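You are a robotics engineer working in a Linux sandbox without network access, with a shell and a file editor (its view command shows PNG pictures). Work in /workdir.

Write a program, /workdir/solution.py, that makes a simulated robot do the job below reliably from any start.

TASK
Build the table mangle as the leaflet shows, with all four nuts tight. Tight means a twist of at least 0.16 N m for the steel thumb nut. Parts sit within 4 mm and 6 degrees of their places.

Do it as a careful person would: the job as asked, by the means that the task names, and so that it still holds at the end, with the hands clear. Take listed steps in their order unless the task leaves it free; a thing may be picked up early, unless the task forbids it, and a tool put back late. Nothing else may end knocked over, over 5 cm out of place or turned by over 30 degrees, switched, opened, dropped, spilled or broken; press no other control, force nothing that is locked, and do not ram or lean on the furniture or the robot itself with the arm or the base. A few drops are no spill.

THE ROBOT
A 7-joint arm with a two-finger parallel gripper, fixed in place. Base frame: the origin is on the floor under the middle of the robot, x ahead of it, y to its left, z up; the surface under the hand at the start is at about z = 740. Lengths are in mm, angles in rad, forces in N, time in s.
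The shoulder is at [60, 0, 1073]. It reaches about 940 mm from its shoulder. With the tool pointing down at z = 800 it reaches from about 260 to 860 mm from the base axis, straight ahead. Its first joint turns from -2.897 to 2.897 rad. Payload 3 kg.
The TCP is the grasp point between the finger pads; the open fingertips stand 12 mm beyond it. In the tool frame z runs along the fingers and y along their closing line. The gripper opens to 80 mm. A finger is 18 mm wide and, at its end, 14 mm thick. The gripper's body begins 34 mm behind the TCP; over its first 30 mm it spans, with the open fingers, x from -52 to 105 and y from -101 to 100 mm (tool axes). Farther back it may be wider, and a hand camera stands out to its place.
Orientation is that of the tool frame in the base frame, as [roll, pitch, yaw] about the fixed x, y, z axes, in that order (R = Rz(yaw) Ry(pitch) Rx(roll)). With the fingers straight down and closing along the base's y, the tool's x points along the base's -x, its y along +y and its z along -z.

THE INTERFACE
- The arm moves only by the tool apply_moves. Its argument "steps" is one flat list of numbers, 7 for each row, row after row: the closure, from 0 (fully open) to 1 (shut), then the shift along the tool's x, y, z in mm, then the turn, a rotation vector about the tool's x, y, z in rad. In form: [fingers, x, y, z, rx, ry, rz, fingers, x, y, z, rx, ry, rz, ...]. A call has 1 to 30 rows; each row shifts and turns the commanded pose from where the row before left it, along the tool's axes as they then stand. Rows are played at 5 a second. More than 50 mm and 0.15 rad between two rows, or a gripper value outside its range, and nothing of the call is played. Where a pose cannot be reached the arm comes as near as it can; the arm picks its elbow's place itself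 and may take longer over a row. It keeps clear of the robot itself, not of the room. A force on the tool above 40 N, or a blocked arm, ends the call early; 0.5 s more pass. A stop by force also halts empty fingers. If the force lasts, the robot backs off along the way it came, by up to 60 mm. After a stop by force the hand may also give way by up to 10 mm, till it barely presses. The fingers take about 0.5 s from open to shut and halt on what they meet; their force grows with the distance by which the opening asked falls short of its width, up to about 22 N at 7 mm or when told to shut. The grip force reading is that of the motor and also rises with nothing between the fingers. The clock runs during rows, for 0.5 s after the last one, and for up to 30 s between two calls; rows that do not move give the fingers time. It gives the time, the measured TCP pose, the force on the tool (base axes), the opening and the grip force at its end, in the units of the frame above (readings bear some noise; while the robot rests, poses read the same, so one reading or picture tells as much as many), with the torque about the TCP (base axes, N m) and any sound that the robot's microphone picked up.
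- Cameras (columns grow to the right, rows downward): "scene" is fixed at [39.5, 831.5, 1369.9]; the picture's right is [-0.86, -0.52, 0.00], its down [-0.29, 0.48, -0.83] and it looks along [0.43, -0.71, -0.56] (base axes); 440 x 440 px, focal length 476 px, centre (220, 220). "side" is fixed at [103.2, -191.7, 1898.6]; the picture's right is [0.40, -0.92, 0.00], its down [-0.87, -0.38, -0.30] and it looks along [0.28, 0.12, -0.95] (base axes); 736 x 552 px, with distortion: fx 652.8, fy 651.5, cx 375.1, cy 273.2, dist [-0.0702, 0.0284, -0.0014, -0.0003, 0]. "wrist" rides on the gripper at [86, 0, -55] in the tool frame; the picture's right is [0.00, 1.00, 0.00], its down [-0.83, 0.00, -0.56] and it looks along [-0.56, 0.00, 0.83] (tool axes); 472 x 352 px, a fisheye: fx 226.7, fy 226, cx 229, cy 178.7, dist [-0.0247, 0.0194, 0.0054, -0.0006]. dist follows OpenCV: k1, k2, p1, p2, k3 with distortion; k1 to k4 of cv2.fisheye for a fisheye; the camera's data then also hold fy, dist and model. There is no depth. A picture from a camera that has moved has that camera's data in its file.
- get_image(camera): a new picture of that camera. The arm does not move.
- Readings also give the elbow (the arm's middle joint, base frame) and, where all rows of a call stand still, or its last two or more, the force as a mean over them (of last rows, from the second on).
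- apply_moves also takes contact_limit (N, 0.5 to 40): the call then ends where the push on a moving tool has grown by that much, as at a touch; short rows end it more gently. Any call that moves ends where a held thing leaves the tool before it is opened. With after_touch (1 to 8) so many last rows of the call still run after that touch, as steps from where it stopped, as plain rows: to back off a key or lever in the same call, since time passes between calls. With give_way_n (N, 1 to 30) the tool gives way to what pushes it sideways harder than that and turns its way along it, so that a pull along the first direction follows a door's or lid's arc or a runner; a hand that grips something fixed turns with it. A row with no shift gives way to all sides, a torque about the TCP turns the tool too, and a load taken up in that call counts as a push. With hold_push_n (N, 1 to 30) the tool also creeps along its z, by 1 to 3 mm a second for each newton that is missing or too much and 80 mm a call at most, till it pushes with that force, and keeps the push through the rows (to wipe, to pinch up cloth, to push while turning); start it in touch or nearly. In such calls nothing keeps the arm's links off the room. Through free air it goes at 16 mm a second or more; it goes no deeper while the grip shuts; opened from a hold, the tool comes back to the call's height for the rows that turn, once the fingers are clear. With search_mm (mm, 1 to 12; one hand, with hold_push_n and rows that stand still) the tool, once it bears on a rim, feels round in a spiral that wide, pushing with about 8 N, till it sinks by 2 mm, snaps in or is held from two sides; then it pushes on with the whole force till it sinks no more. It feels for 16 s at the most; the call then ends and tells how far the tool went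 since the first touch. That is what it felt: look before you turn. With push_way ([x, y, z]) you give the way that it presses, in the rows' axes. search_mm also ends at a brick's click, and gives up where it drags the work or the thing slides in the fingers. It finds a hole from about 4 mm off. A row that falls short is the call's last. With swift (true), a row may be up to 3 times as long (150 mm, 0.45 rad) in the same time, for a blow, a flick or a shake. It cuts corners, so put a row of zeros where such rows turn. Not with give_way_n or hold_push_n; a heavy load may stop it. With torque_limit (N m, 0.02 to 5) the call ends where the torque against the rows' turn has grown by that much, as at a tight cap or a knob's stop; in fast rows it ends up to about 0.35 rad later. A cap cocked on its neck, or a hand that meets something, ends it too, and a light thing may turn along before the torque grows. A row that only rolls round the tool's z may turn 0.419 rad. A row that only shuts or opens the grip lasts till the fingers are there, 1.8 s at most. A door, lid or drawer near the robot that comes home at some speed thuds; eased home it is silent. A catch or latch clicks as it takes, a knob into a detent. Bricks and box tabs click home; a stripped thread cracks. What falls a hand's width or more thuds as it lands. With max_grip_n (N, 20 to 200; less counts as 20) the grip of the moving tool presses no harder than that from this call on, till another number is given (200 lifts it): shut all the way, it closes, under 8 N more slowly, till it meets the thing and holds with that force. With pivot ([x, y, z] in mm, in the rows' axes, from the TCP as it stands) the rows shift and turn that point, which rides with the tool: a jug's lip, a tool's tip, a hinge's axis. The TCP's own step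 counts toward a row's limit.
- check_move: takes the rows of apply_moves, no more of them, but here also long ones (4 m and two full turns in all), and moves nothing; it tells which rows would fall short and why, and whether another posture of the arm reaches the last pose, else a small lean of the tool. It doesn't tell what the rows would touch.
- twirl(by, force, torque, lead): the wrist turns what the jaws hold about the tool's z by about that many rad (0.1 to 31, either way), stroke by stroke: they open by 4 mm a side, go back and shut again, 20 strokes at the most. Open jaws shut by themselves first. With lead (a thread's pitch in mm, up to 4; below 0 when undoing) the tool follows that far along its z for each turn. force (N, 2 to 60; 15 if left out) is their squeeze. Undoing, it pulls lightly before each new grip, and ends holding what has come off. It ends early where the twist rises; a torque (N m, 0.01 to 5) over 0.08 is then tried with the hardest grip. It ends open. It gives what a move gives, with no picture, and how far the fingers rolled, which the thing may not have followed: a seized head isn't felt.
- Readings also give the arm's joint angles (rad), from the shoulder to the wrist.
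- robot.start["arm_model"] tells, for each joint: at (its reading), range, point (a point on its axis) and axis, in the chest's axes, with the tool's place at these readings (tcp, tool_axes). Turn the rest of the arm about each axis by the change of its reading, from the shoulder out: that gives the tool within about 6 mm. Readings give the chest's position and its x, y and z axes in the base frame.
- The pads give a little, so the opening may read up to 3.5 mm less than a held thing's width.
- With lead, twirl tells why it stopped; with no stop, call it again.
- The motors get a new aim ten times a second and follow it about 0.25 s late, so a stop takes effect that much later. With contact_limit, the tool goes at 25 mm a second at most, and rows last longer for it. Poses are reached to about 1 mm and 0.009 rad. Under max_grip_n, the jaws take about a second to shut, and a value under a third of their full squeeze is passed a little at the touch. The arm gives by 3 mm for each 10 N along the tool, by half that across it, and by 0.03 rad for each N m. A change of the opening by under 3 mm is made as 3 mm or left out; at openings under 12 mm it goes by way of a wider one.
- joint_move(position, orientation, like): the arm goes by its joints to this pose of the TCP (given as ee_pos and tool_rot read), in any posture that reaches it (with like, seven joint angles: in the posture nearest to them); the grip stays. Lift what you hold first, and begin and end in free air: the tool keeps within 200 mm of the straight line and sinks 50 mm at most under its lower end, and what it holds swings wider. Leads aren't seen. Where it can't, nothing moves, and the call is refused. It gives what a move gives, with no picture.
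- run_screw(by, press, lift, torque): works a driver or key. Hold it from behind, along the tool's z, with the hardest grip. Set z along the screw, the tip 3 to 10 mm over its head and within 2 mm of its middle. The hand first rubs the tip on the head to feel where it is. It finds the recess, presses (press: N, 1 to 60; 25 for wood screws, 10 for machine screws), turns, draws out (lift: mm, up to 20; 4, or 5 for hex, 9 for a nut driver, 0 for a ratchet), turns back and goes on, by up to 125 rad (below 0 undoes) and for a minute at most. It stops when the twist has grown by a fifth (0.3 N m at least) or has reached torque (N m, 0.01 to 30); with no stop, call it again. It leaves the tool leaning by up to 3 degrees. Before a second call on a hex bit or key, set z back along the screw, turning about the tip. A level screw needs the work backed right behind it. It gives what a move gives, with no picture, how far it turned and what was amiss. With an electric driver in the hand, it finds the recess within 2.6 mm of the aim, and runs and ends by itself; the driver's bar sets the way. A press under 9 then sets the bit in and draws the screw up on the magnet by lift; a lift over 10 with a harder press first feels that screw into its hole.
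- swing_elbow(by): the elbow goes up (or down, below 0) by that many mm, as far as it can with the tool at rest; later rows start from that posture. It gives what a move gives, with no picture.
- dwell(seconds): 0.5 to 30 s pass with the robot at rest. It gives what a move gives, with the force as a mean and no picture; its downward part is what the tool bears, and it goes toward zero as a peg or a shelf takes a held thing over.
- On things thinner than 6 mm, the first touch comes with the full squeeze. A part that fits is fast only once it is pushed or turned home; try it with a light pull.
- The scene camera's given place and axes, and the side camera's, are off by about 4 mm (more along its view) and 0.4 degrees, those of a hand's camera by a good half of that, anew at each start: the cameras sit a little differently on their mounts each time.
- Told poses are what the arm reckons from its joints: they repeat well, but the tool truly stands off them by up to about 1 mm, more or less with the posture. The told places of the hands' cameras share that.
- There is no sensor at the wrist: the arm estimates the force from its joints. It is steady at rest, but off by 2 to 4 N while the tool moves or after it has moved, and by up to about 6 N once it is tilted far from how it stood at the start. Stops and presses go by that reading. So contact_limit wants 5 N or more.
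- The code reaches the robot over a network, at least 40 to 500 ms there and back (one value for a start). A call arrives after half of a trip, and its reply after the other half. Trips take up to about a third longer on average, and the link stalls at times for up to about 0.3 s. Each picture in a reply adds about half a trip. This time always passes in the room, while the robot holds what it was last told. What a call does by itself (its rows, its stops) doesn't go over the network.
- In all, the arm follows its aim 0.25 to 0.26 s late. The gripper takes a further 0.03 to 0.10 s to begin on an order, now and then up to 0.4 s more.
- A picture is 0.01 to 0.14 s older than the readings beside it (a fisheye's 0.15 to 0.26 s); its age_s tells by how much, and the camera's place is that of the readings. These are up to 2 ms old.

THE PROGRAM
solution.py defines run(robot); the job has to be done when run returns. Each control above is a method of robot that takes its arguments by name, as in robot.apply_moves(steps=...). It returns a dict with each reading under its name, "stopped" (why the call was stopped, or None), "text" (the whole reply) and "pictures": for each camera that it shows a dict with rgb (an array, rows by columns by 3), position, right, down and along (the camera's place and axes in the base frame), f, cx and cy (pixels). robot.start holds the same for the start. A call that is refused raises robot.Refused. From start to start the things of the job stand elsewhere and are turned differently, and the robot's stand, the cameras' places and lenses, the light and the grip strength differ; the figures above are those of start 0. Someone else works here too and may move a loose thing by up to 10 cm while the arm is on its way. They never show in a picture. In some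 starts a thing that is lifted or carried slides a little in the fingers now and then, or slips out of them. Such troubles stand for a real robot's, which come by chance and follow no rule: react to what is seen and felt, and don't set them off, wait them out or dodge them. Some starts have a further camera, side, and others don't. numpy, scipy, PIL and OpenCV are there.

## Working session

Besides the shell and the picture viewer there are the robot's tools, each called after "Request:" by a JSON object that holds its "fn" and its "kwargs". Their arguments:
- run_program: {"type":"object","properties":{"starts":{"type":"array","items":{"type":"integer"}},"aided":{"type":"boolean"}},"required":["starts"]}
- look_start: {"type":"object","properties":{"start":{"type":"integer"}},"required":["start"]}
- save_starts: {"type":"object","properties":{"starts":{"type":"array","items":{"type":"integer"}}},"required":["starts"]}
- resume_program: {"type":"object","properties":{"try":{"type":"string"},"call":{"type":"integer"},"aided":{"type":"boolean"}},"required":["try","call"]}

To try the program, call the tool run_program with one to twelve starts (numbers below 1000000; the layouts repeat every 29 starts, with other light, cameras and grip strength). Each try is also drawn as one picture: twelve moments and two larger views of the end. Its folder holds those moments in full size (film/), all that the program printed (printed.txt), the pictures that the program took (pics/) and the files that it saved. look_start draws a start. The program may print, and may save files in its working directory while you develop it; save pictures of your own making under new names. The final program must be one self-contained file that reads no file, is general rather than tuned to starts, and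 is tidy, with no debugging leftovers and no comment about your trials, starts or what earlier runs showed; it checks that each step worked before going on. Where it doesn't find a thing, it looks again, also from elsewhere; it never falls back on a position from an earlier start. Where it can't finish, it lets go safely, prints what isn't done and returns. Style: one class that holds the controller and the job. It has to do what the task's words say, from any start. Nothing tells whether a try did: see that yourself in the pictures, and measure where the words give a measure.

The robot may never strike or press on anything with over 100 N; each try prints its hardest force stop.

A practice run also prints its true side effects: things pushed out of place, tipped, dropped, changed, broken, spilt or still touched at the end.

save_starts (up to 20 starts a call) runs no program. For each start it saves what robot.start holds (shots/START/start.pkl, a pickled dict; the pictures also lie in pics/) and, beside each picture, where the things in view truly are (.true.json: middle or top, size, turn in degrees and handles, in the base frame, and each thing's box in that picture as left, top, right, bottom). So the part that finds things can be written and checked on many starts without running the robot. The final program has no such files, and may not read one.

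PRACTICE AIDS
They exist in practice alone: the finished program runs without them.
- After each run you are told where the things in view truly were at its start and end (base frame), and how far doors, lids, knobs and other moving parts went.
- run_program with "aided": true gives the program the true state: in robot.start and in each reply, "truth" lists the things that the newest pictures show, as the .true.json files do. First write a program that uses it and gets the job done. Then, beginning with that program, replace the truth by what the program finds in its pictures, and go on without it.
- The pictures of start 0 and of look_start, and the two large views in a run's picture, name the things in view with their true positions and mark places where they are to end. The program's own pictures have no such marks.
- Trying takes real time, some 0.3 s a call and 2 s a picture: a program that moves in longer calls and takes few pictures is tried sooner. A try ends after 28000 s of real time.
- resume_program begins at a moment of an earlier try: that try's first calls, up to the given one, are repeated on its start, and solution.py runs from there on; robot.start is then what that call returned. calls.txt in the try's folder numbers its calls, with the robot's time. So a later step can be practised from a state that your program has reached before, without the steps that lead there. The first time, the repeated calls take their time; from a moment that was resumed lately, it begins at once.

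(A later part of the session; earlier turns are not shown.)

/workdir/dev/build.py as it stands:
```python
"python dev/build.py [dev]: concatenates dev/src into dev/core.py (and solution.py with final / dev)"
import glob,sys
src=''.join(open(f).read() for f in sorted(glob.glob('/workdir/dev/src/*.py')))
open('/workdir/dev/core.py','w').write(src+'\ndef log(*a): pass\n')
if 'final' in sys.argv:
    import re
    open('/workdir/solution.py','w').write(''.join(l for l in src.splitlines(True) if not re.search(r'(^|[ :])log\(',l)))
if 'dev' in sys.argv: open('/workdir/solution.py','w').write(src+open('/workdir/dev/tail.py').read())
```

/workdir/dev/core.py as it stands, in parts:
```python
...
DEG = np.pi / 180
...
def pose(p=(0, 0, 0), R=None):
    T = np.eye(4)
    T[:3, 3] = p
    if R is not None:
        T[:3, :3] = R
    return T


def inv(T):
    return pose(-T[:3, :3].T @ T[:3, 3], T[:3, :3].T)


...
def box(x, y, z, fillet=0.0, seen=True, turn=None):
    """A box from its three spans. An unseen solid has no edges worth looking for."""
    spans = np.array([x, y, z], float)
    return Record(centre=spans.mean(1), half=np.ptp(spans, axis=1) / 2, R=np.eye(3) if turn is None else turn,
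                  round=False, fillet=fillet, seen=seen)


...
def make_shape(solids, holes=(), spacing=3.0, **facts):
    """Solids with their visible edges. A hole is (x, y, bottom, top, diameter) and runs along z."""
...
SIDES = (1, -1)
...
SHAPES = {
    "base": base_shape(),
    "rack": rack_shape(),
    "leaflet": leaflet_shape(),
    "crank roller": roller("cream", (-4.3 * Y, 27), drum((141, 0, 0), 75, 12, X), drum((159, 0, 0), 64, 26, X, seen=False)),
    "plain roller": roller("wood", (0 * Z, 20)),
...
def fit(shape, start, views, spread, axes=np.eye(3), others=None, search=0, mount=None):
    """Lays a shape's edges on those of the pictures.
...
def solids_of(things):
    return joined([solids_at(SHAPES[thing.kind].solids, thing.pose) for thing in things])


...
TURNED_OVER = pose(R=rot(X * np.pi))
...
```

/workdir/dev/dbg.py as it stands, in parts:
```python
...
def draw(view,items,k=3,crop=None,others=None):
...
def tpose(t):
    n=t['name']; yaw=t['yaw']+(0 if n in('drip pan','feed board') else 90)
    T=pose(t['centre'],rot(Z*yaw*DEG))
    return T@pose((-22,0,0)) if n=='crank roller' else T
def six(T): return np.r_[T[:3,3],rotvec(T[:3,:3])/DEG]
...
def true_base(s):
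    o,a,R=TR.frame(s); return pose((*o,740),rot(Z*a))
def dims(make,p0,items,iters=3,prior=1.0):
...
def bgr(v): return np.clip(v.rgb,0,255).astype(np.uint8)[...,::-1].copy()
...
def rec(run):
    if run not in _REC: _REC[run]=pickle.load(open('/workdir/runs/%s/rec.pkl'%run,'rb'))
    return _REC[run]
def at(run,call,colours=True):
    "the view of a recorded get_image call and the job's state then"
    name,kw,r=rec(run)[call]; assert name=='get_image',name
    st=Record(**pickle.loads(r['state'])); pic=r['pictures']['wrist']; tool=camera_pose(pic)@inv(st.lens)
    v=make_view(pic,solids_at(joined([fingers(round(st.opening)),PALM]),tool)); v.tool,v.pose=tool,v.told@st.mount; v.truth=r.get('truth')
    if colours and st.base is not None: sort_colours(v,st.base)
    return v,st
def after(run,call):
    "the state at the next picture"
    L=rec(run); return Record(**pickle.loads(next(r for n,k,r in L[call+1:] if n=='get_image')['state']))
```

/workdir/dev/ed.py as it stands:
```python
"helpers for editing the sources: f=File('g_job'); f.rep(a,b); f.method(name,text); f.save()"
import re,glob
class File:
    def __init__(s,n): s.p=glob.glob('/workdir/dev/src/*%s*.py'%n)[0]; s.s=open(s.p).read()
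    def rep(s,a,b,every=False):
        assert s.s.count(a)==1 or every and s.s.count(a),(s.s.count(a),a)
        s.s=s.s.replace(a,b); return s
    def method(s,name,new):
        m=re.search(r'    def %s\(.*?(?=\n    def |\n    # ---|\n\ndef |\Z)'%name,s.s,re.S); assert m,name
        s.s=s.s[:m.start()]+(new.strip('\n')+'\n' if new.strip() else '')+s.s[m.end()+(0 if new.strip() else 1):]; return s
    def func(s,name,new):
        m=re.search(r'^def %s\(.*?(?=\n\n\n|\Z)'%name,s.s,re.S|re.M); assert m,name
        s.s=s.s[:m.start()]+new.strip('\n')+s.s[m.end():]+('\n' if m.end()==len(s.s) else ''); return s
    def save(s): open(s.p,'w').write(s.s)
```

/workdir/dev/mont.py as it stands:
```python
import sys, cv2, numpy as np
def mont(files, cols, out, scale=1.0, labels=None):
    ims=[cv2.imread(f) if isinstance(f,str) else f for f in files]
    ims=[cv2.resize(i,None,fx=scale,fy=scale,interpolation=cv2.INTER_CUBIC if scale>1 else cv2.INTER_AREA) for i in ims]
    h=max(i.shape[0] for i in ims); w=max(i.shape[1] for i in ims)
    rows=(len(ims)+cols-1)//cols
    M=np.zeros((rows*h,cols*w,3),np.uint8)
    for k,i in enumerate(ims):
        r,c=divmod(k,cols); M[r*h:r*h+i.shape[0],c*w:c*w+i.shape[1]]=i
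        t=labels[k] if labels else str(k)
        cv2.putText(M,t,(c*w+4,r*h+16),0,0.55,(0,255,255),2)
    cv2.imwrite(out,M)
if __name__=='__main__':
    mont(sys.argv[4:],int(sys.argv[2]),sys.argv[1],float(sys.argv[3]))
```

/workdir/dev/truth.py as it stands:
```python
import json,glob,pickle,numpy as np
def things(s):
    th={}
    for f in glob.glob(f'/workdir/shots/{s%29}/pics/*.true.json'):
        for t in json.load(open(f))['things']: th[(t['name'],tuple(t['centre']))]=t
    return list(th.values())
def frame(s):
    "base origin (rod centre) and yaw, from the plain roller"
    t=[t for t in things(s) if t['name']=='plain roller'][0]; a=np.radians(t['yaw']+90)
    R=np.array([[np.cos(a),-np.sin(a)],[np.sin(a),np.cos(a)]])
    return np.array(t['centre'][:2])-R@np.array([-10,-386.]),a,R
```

View /tmp/a.png

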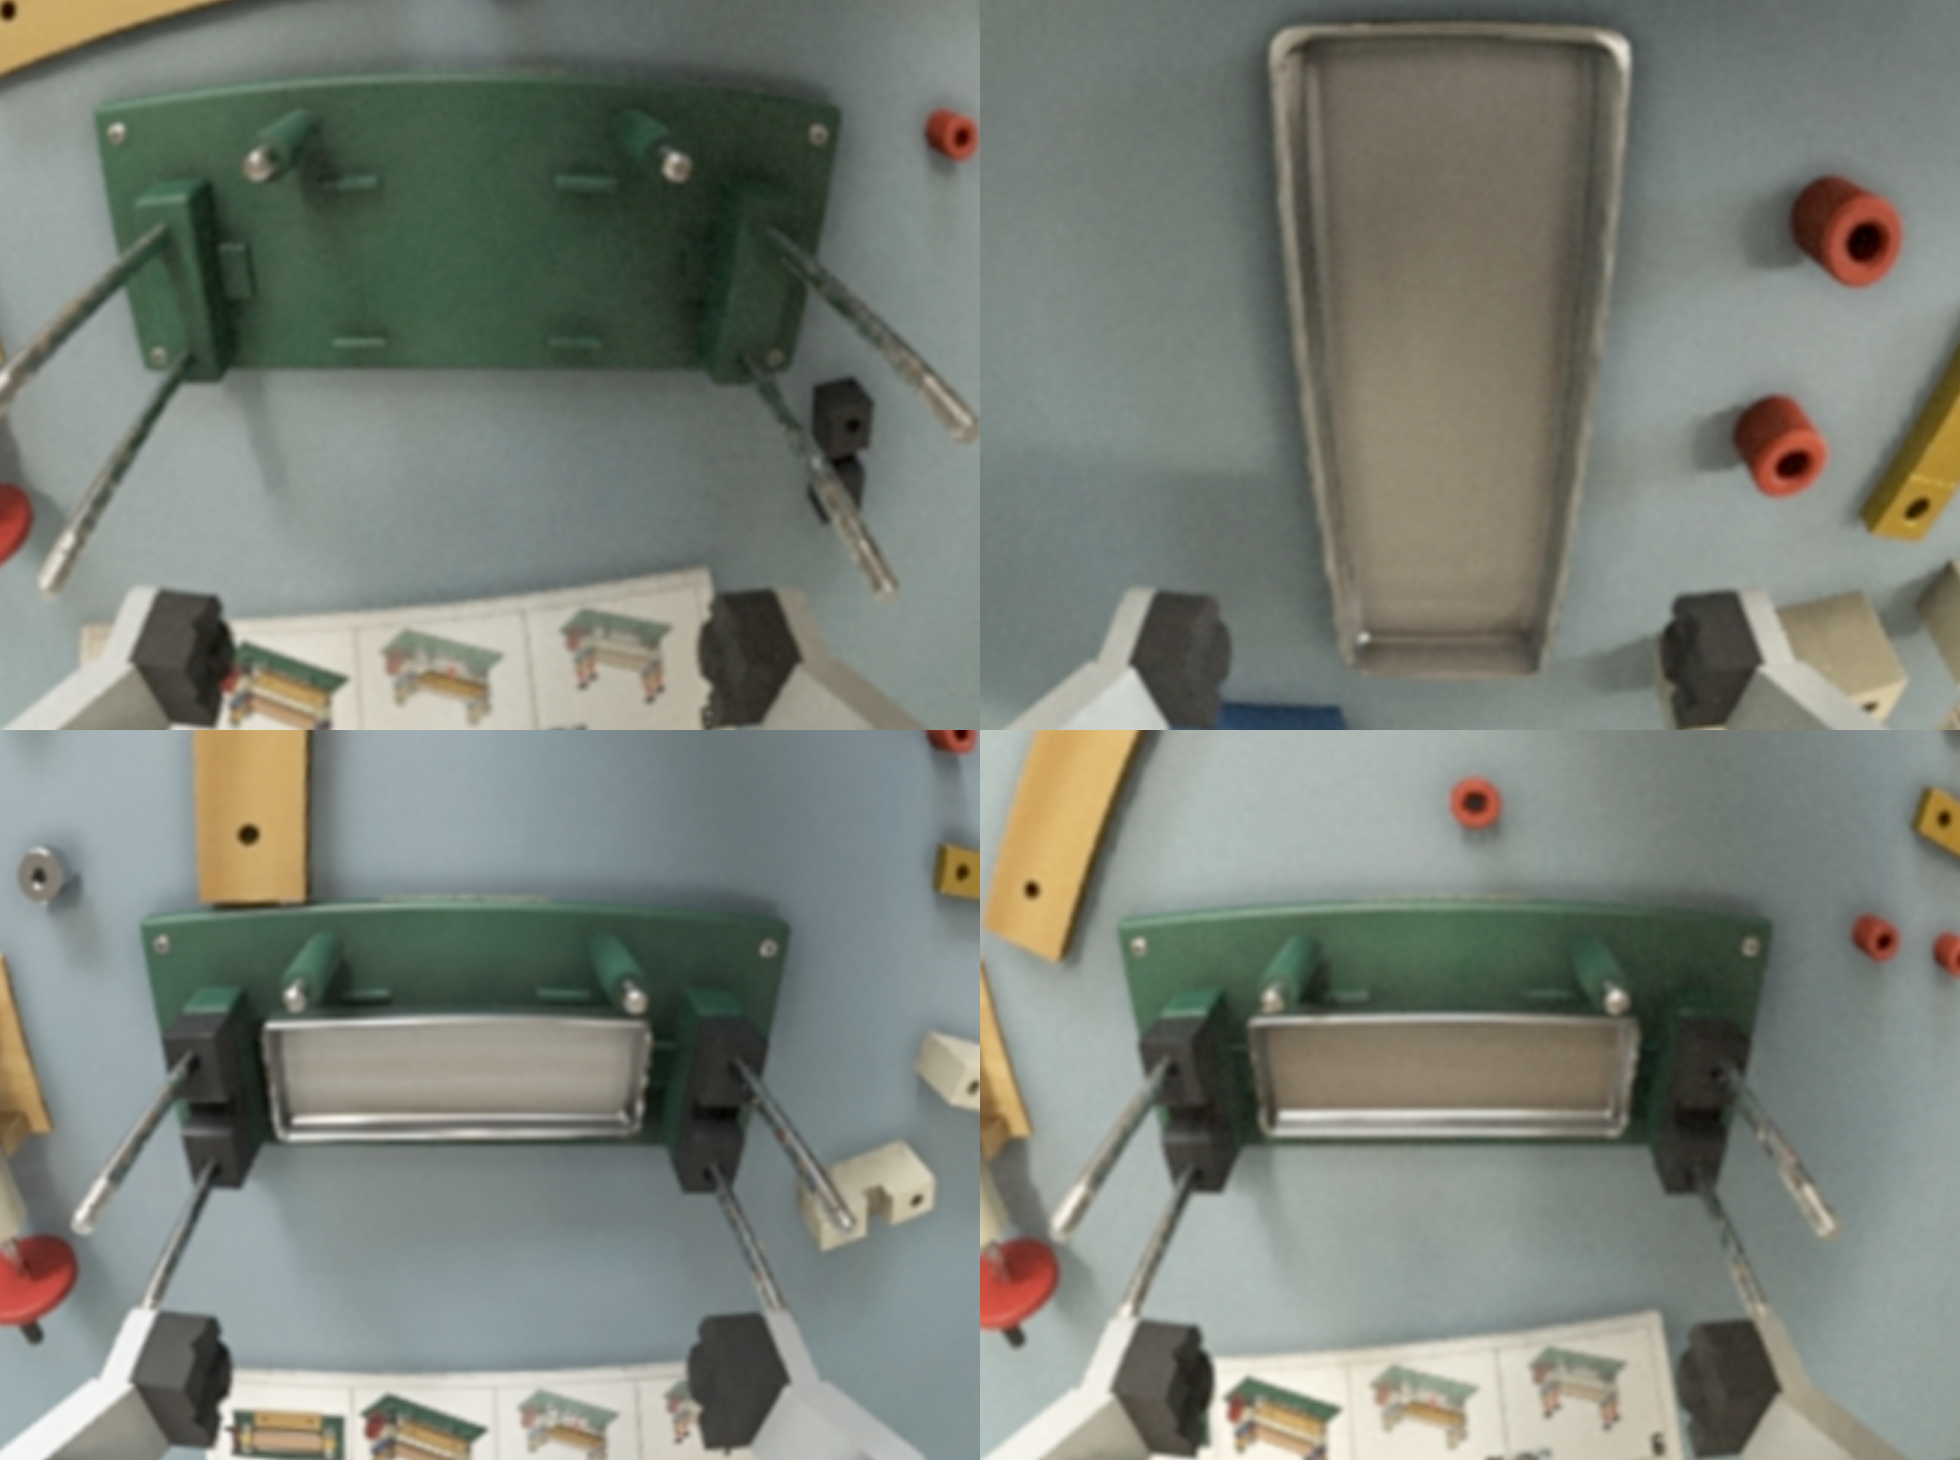

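```bash
cd /workdir; cat > dev/t14.py <<'E'
from dbg import *
ims=[]
for run,c in [('018_start3',115),('018_start3',130),('018_start0',175),('018_start15',0)]:
    if c==0: c=[i for i,(n,k,r) in enumerate(rec(run)) if n=='get_image' and (h:=pickle.loads(r['state'])['held']) and h.kind=='drip pan'][0]
    v,st=at(run,c)
    im=cv2.resize(bgr(v),None,fx=3,fy=3,interpolation=cv2.INTER_CUBIC)
    ims.append(im[0:980,220:1150])
cv2.imwrite('/tmp/a.png',np.vstack([np.hstack(ims[:2]),np.hstack(ims[2:])]))
E
python dev/t14.py
```

```text
(no output)
```

View /tmp/a.png

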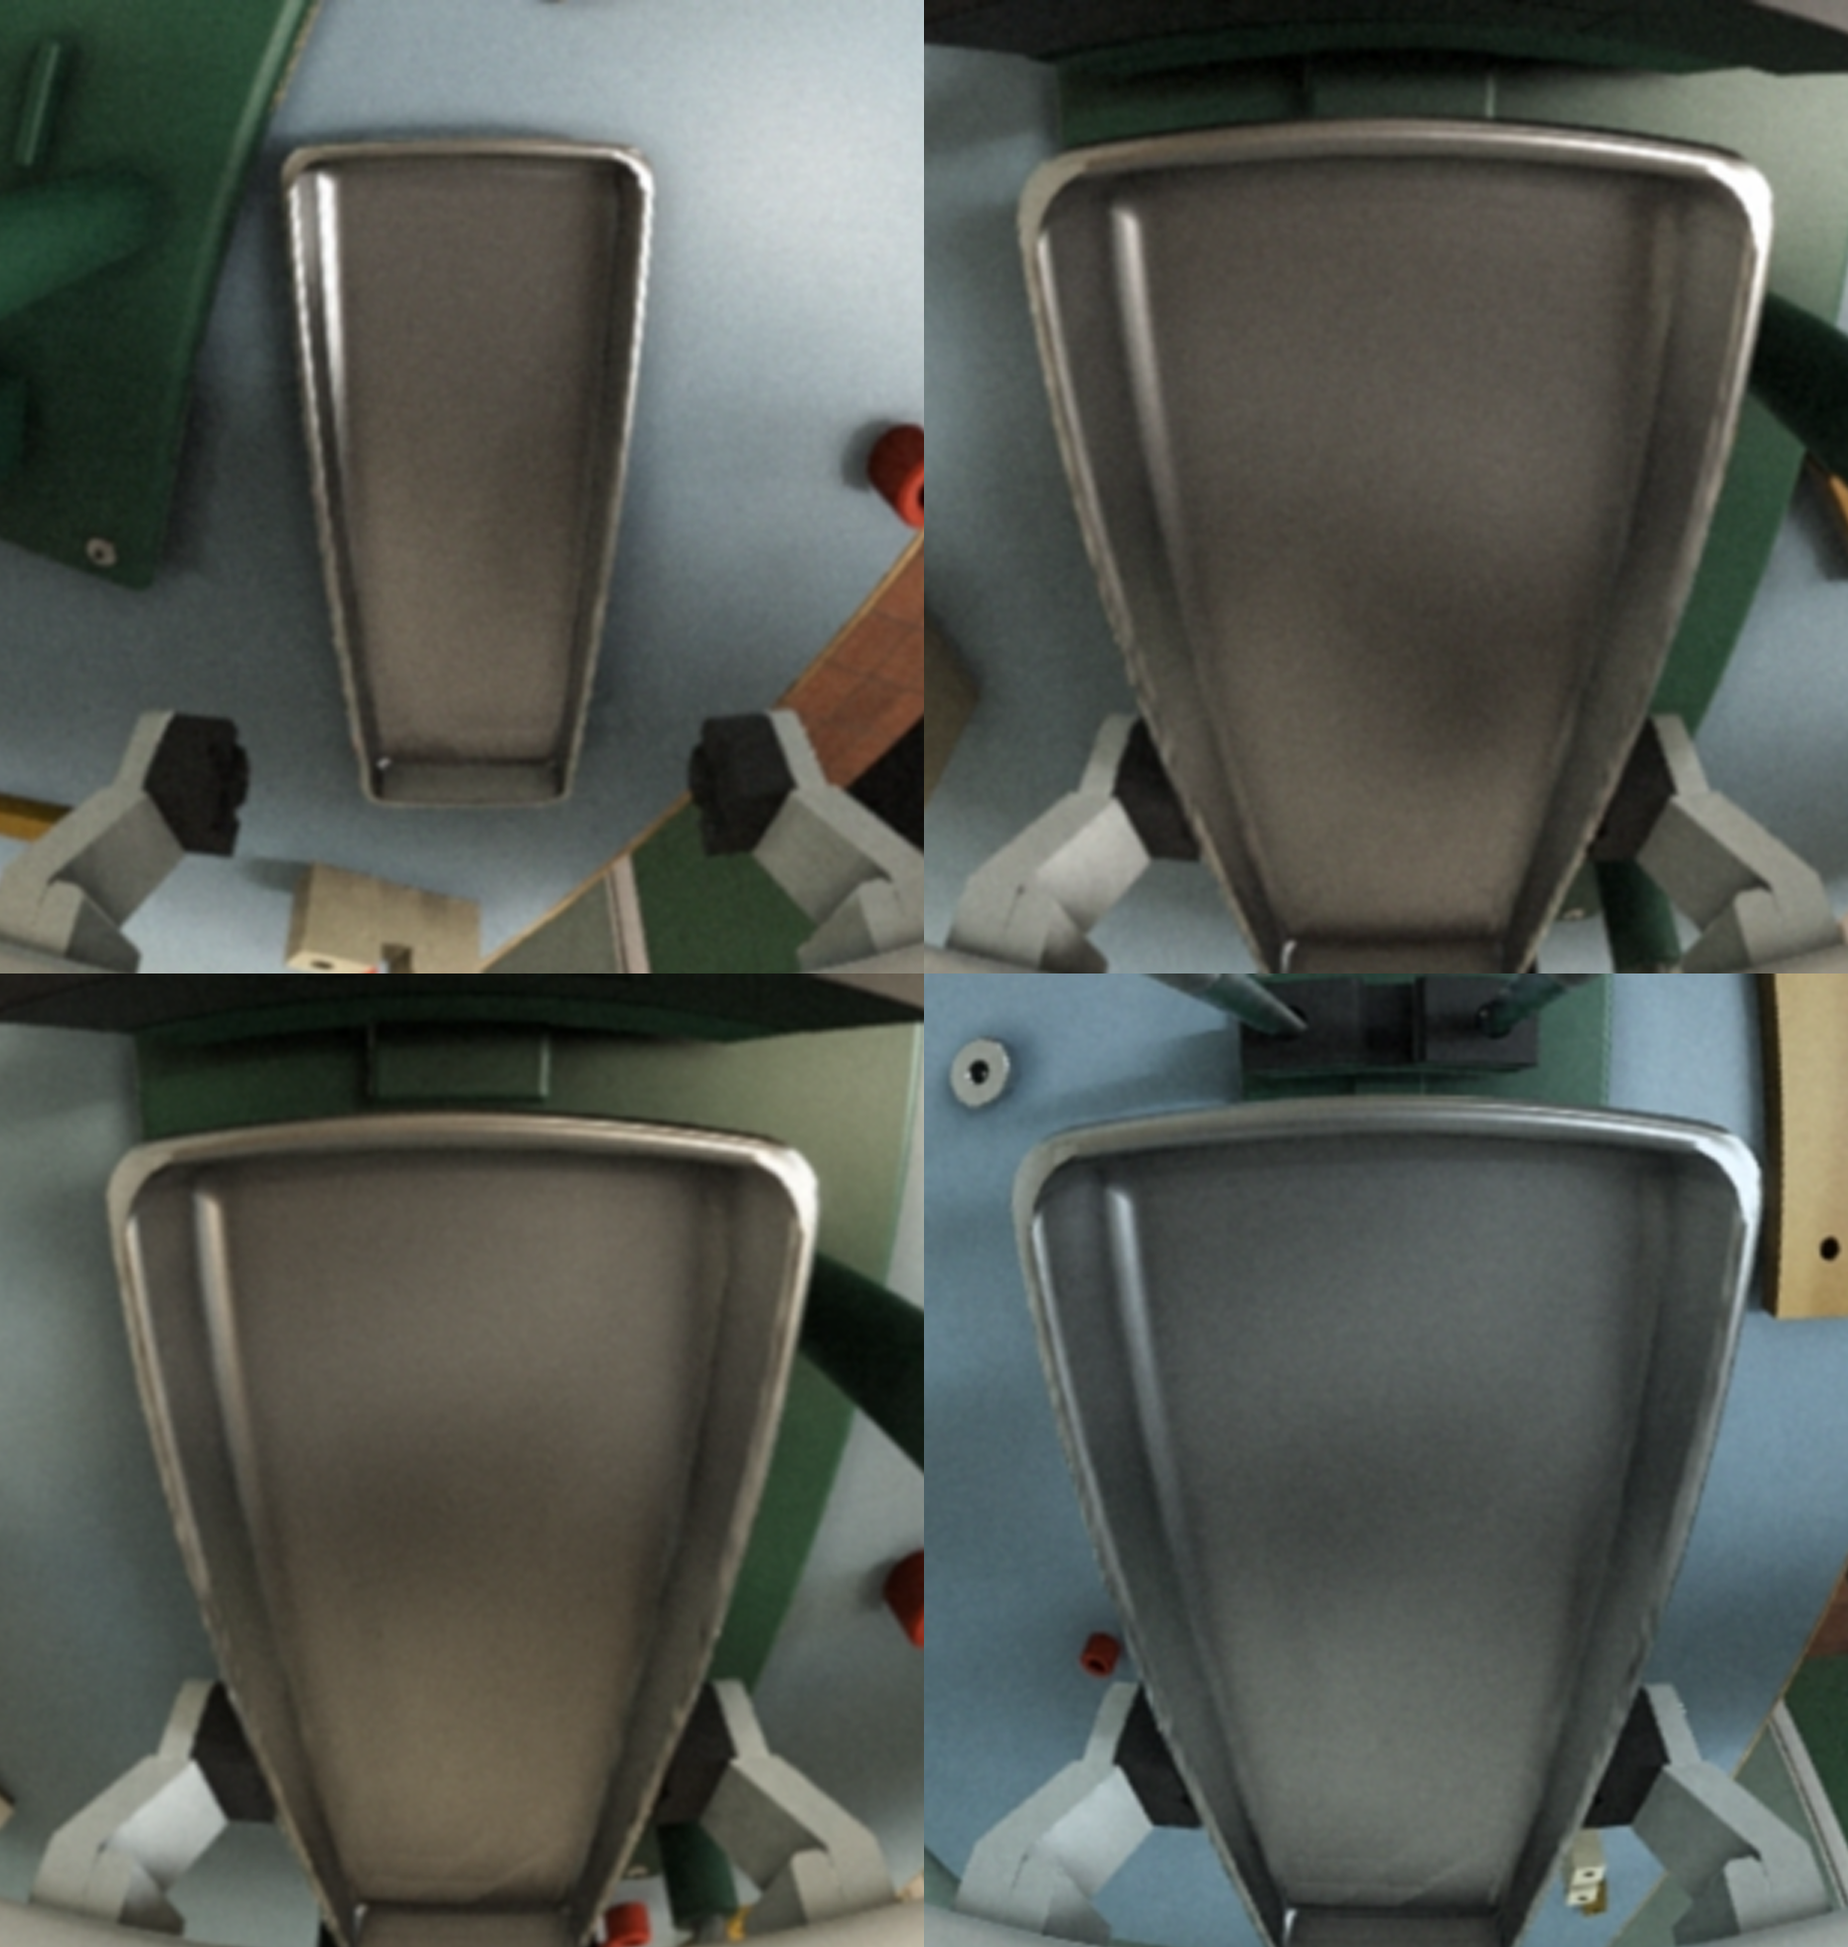

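```bash
cd /workdir; python - <<'E'
import sys; sys.path.insert(0,'/workdir/dev')
from ed import File
f=File('a_geo'); f.rep("count = max(2, int(2 * length / spacing))","count = max(2, int(2 * length / spacing)) if length > 0.1 else 0").rep("(np.arange(count) + 0.5) / count * 2 - 1","(np.arange(count) + 0.5) / max(count, 1) * 2 - 1").save()
E
cat > dev/t16.py <<'E'
from dbg import *
def pan(p):
    L,W,r,z=p
    s=[box((-85,85),(-30,30),(-9,z-.5),seen=False)]
    s+=[box((-L+5,L-5),(k*(W-2*r),k*W),(z-r,z+r),fillet=r) for k in SIDES]+[box((k*(L-2*r),k*L),(-W+5,W-5),(z-r,z+r),fillet=r) for k in SIDES]
    return make_shape(s,spacing=3.0)
items=[]; hands=[]
for run in sorted(glob.glob('runs/018*')):
    run=run[5:]; s=int(run.split('start')[1]); L=rec(run); V=[]
    t=[t for t in TR.things(s) if t['name']=='drip pan'][0]; T=tpose(t); seen=False
    for i,(n,k,r) in enumerate(L):
        if n=='get_image' and i>30:
            v,st=at(run,i,False)
            if st.held and st.held.kind=='drip pan':
                seen=True; hands.append((run,i,v,st))
            if not seen and np.linalg.norm(v.pose[:3,3]-T[:3,3])<330: V.append(v)
    others=solids_of([Record(kind='base',pose=st.base)])
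    r=fit(pan([85,30,1.5,7.5]),T,V,(3,3,.3,0,0,.02),others=others,search=5); print(s,len(V),r.score,r.pose[:3,3]-T[:3,3])
    items.append([V,r.pose,(3,3,.2,1e-4,1e-4,.02),others])
p=dims(pan,np.array([85,30,1.5,7.5]),items,iters=4)
for it in items: print(it[1][:3,3])
ims=[]
for run,i,v,st in hands[::3][:6]:
    r=fit(pan(p),v.tool@st.held.pose,[v],(4,1,3,.003,.03,.003),v.tool[:3,:3],search=16); print(run,i,'%.2f'%r.score,six(inv(v.tool)@r.pose@TURNED_OVER),(inv(v.tool)@r.pose)[2,0]/DEG)
    ims.append(draw(v,[(pan(p),r.pose)],k=2)[:,150:780])
cv2.imwrite('/tmp/a.png',np.vstack([np.hstack(ims[:3]),np.hstack(ims[3:6])]))
E
python dev/t16.py
```

```text
0 11 0.8313845957280958 [-0.59  0.91  0.23]
15 8 0.7054496269271 [-0.28 -0.11  0.04]
27 8 0.700247943017489 [0.48 0.23 0.34]
3 6 0.7122555826932627 [2.15 0.1  0.31]
[85.16 30.11  1.57  7.31] score 0.740
[85.27 30.21  1.65  7.18] score 0.746
[85.3  30.23  1.67  7.18] score 0.768
[85.29 30.23  1.67  7.21] score 0.770
[298.49 117.03 749.25]
[268.54 272.73 749.42]
[412.49 108.13 749.45]
[454.3   58.06 749.59]
018_start0 171 0.77 [ 1.42  2.01  7.6   0.08 -0.3   0.06] 0.2981607646836513
018_start15 145 0.72 [   5.71   -0.55    2.73    0.26   -0.3  -179.95] -0.1634326751558309
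018_start15 191 0.83 [ 2.39 -0.52  3.24  0.09 -0.11  0.2 ] 0.11430461318193758
018_start15 223 0.83 [ 3.29 -0.45  3.32 -0.09  0.18  0.2 ] -0.18013474472916252
018_start27 199 0.65 [-19.28   0.81   3.43  -0.21   0.05   0.01] -0.04610343329044776
018_start3 130 0.86 [ -0.35   0.08   3.75  -0.3    0.32 179.82] -0.1936273074672324
```

View /tmp/a.png

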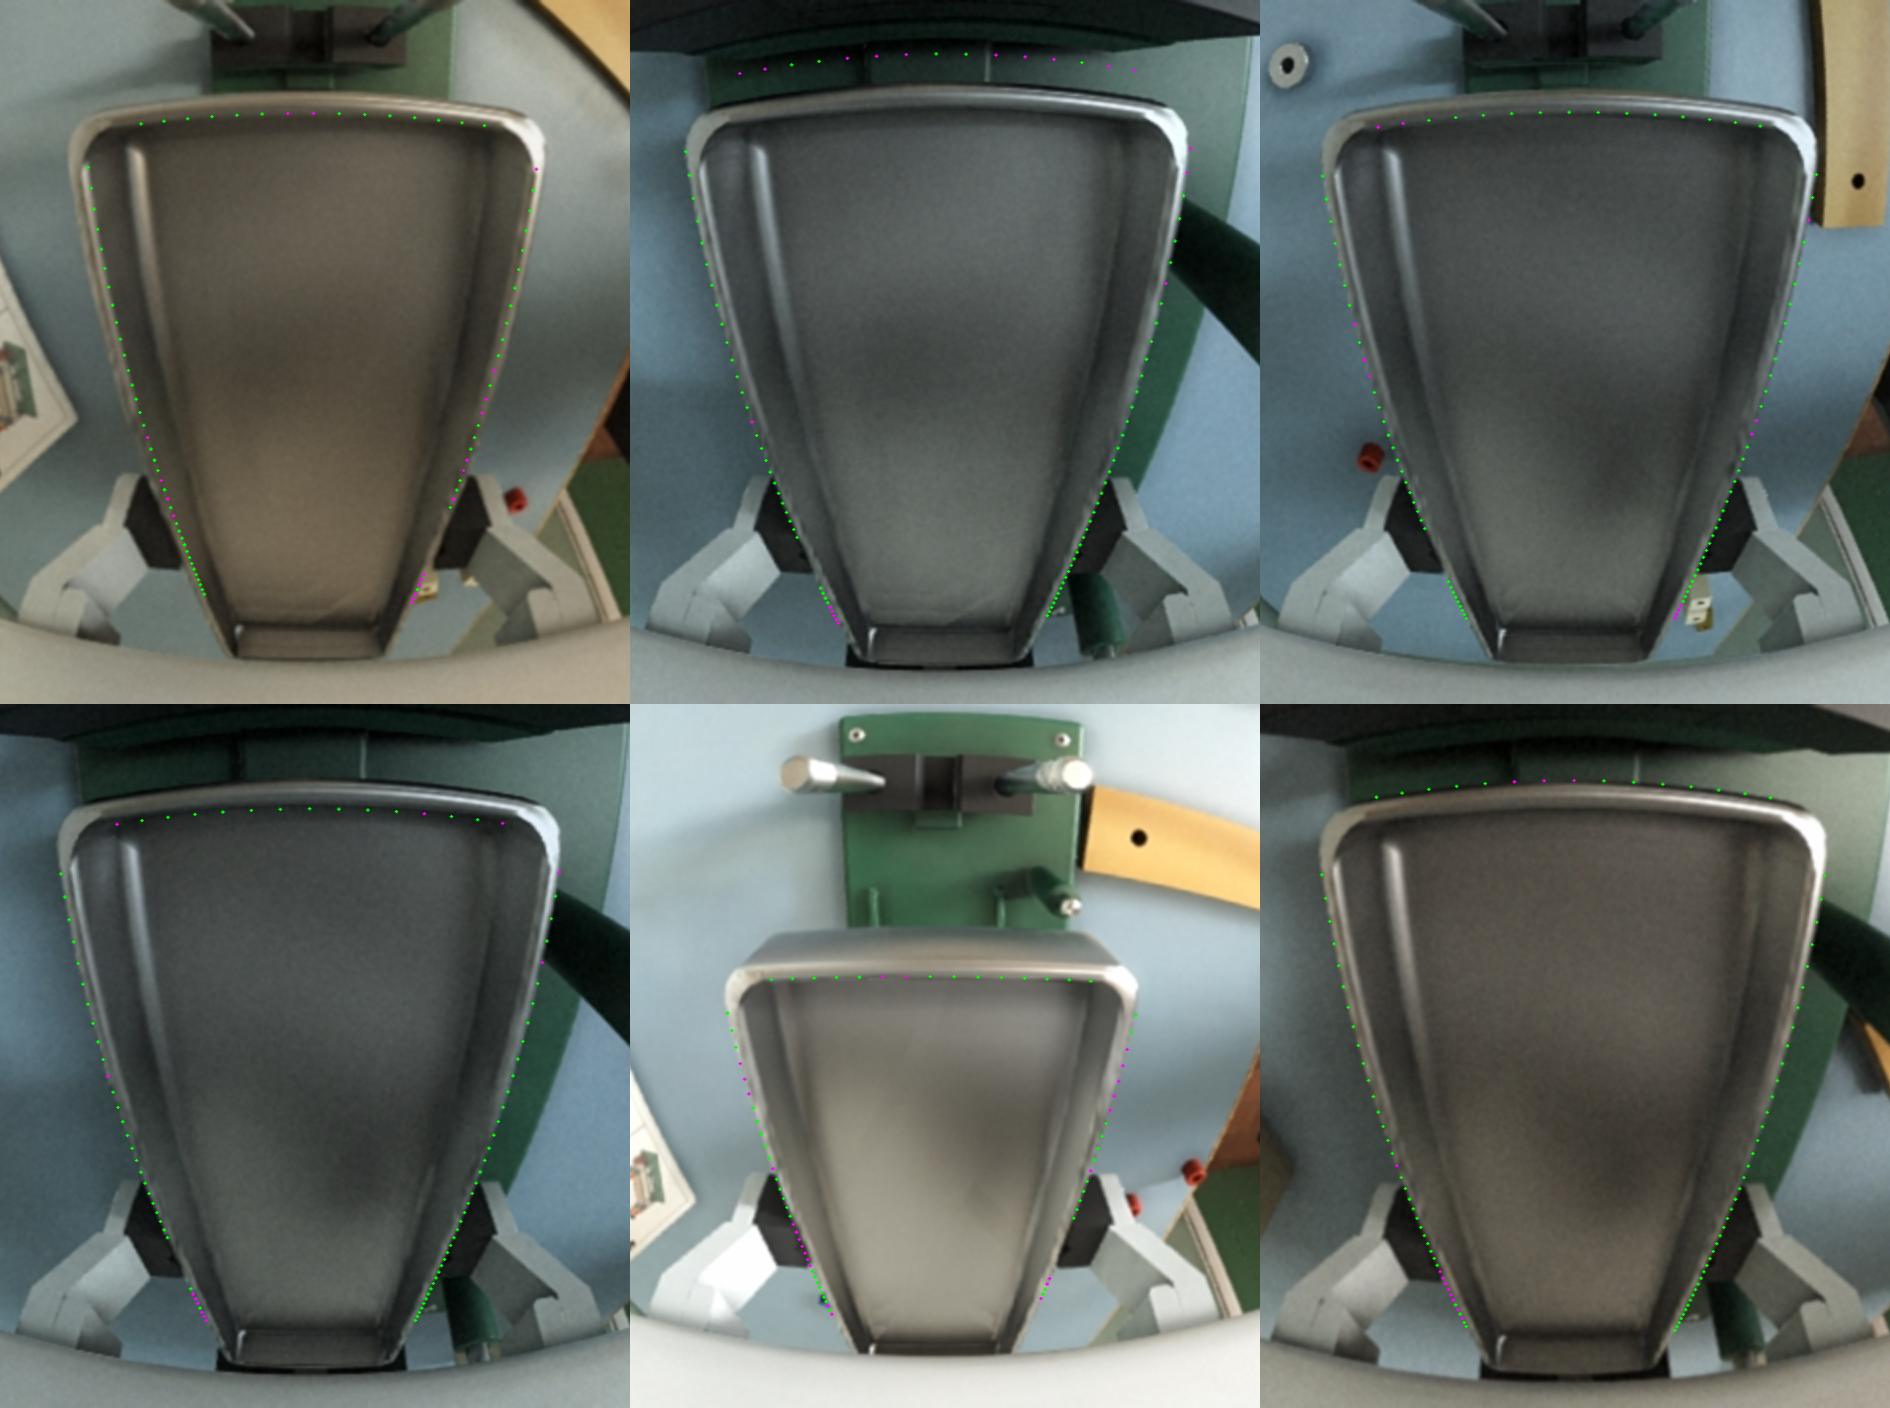

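```bash
cd /workdir; sed -i 's/(-9,z-.5),seen=False/(-9,3),seen=False/; s/box((-85,85),(-30,30)/box((-84,84),(-29,29)/' dev/t16.py; python dev/t16.py
```

```text
0 11 0.7955987681185045 [-0.53  0.82  0.22]
15 8 0.7186227615424341 [-0.23 -0.33  0.64]
27 8 0.7347399955259086 [0.52 0.13 0.48]
3 6 0.6948414815885794 [ 2.27 -0.01  0.32]
[84.99 30.04  1.46  7.63] score 0.746
[84.97 30.04  1.43  7.72] score 0.756
[84.95 30.03  1.41  7.77] score 0.758
[84.94 30.02  1.4   7.78] score 0.759
[298.43 116.88 749.26]
[268.88 272.59 750.15]
[412.5  108.07 749.7 ]
[454.22  58.04 749.6 ]
018_start0 171 0.60 [ 1.38  1.01  3.78  0.08 -0.38 -0.01] 0.3772709419331114
018_start15 145 0.61 [   3.02   -0.77    2.51   -0.5    -0.3  -179.93] 0.3171044332201381
018_start15 191 0.64 [2.12 0.92 5.85 0.09 0.17 0.21] -0.16741154903137365
018_start15 223 0.54 [ 3.45 -0.43  3.31 -0.09  0.02  0.18] -0.018266623576952856
018_start27 199 0.51 [-19.1    0.75   3.39  -0.21   0.24   0.02] -0.24020917967408037
018_start3 130 0.62 [ -0.27   0.06   3.77  -0.35   0.32 179.79] -0.2236805057856921
```

View /tmp/a.png

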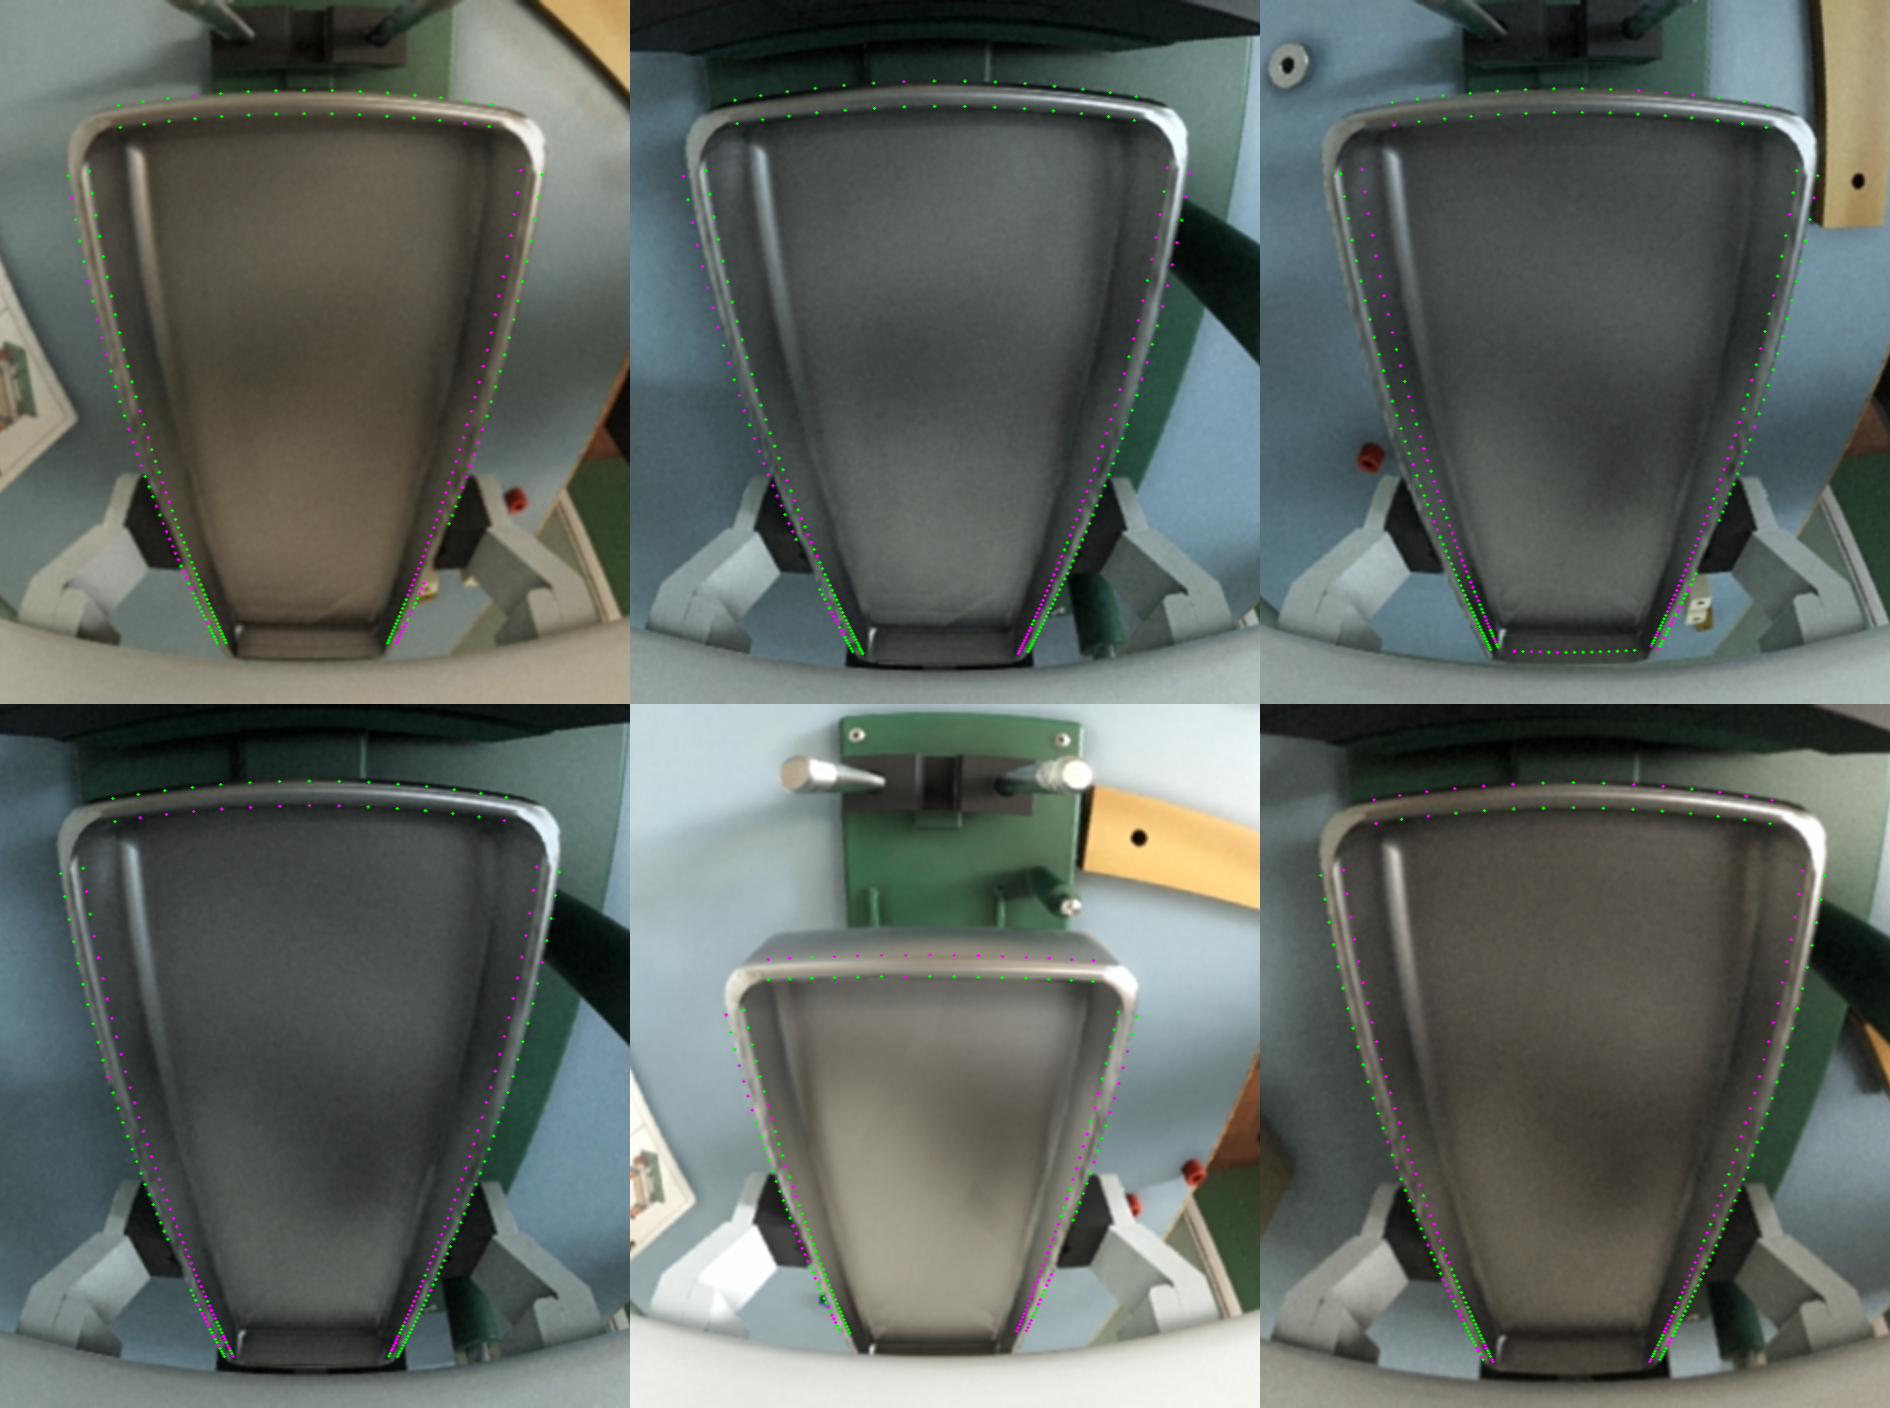

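```bash
cd /workdir; cat > dev/t17.py <<'E'
from dbg import *
for run in sorted(glob.glob('runs/018*')):
    run=run[5:]; s=int(run.split('start')[1]); L=rec(run); B=true_base(s)
    idx=[i for i,(n,k,r) in enumerate(L) if n=='get_image' and 3<i<=30]
    V=[at(run,i,False)[0] for i in idx]; st=after(run,31)
    print(run,'base err',st.base[:3,3]-B[:3,3],'mount',six(st.mount))
    for v in V:
        v.pose=v.told@st.mount
        r=fit(SHAPES['base'],st.base,[v],(2,2,.5,0,0,.005),search=6); print('  ',(r.pose[:3,3]-st.base[:3,3]),'%.2f'%r.score,end='')
    print()
    r=fit(SHAPES['base'],B,V,(3,3,.5,0,0,.01),search=0,mount=np.eye(4))
    for k in range(4):
        print('   again',r.pose[:3,3]-B[:3,3],six(r.mount),'%.3f'%r.score)
        r=fit(SHAPES['base'],r.pose,V,(3,3,.5,0,0,.01),search=0,mount=r.mount)
E
python dev/t17.py
```

```text
018_start0 base err [ 0.05  0.93 -0.33] mount [ 0.59  0.23 -2.    0.02  0.04  0.07]
   [-0.09  0.14  0.08] 0.67   [-0.02  0.04 -0.11] 0.69   [-0.02 -0.11  0.06] 0.71   [-0.02  0.15  0.11] 0.68   [-0.45 -0.24  0.17] 0.64   [ 0.08 -0.07  0.14] 0.70   [ 0.12  0.13 -0.28] 0.68   [-0.26 -0.03 -0.23] 0.65   [ 0.1  -0.12 -0.18] 0.64
   again [ 0.05  0.92 -0.32] [ 0.6   0.23 -2.    0.02  0.03  0.08] 0.667
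   again [ 0.05  0.93 -0.4 ] [ 0.6   0.2  -1.95  0.02  0.04  0.08] 0.667
   again [ 0.05  0.93 -0.42] [ 0.61  0.18 -1.94  0.02  0.03  0.08] 0.667
   again [ 0.05  0.93 -0.44] [ 0.59  0.17 -1.92  0.02  0.04  0.08] 0.667
018_start15 base err [ 0.12 -0.68  0.61] mount [ 0.57 -0.26 -0.5  -0.17 -0.27  0.17]
   [-0.16 -0.26  0.03] 0.73   [-0.19  0.01  0.04] 0.77   [0.24 0.25 0.16] 0.79   [-0.04  0.    0.33] 0.74   [ 0.01 -0.22 -0.13] 0.68   [-0.07 -0.26  0.06] 0.77   [-0.19  0.15 -0.29] 0.77   [0.27 0.23 0.02] 0.67   [-0.   -0.03 -0.18] 0.74
   again [ 0.12 -0.67  0.62] [ 0.58 -0.27 -0.49 -0.18 -0.27  0.17] 0.734
   again [ 0.12 -0.69  0.79] [ 0.68 -0.21 -0.61 -0.18 -0.3   0.2 ] 0.733
   again [ 0.12 -0.69  0.84] [ 0.7  -0.2  -0.65 -0.19 -0.3   0.2 ] 0.733
   again [ 0.12 -0.69  0.85] [ 0.71 -0.19 -0.66 -0.19 -0.3   0.2 ] 0.733
018_start27 base err [ 0.57  0.47 -0.01] mount [ 0.99  1.63 -4.46  0.22  0.32 -0.09]
   [-0.18 -0.    0.07] 0.73   [ 0.11  0.02 -0.  ] 0.73   [-0.1  -0.25  0.08] 0.73   [0.04 0.22 0.35] 0.73   [-0.34 -0.16 -0.14] 0.65   [0.07 0.04 0.07] 0.76   [-0.   -0.03 -0.33] 0.72   [-0.1   0.23 -0.16] 0.69   [ 0.16 -0.08 -0.22] 0.65
   again [ 0.7   0.98 -0.18] [ 1.22  1.01 -0.88  0.21 -0.   -0.24] 0.451
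   again [ 0.58  0.5  -0.05] [ 1.06  1.65 -4.37  0.23  0.32 -0.12] 0.698
   again [0.56 0.49 0.03] [ 0.97  1.71 -4.5   0.24  0.34 -0.12] 0.700
   again [0.56 0.49 0.05] [ 0.97  1.73 -4.52  0.24  0.34 -0.12] 0.700
018_start3 base err [ 2.18 -0.34  0.29] mount [-0.37 -0.15  1.86  0.13  0.1  -0.1 ]
   [-0.12  0.22 -0.23] 0.68   [0.1  0.18 0.24] 0.69   [-0.02 -0.14  0.01] 0.71   [ 0.07 -0.    0.01] 0.68   [-0.19  0.06 -0.01] 0.63   [-0.05 -0.21  0.02] 0.71   [-0.01  0.08 -0.2 ] 0.67   [-0.07 -0.02  0.06] 0.63   [-0.04 -0.11 -0.01] 0.70
   again [ 2.09 -0.3   0.29] [-0.71  0.1   1.84  0.19  0.16 -0.07] 0.675
   again [ 2.16 -0.33  0.37] [-0.53 -0.05  1.8   0.14  0.14 -0.11] 0.677
   again [ 2.17 -0.33  0.41] [-0.47 -0.06  1.78  0.14  0.13 -0.12] 0.676
   again [ 2.17 -0.34  0.42] [-0.47 -0.06  1.77  0.13  0.13 -0.12] 0.676
```

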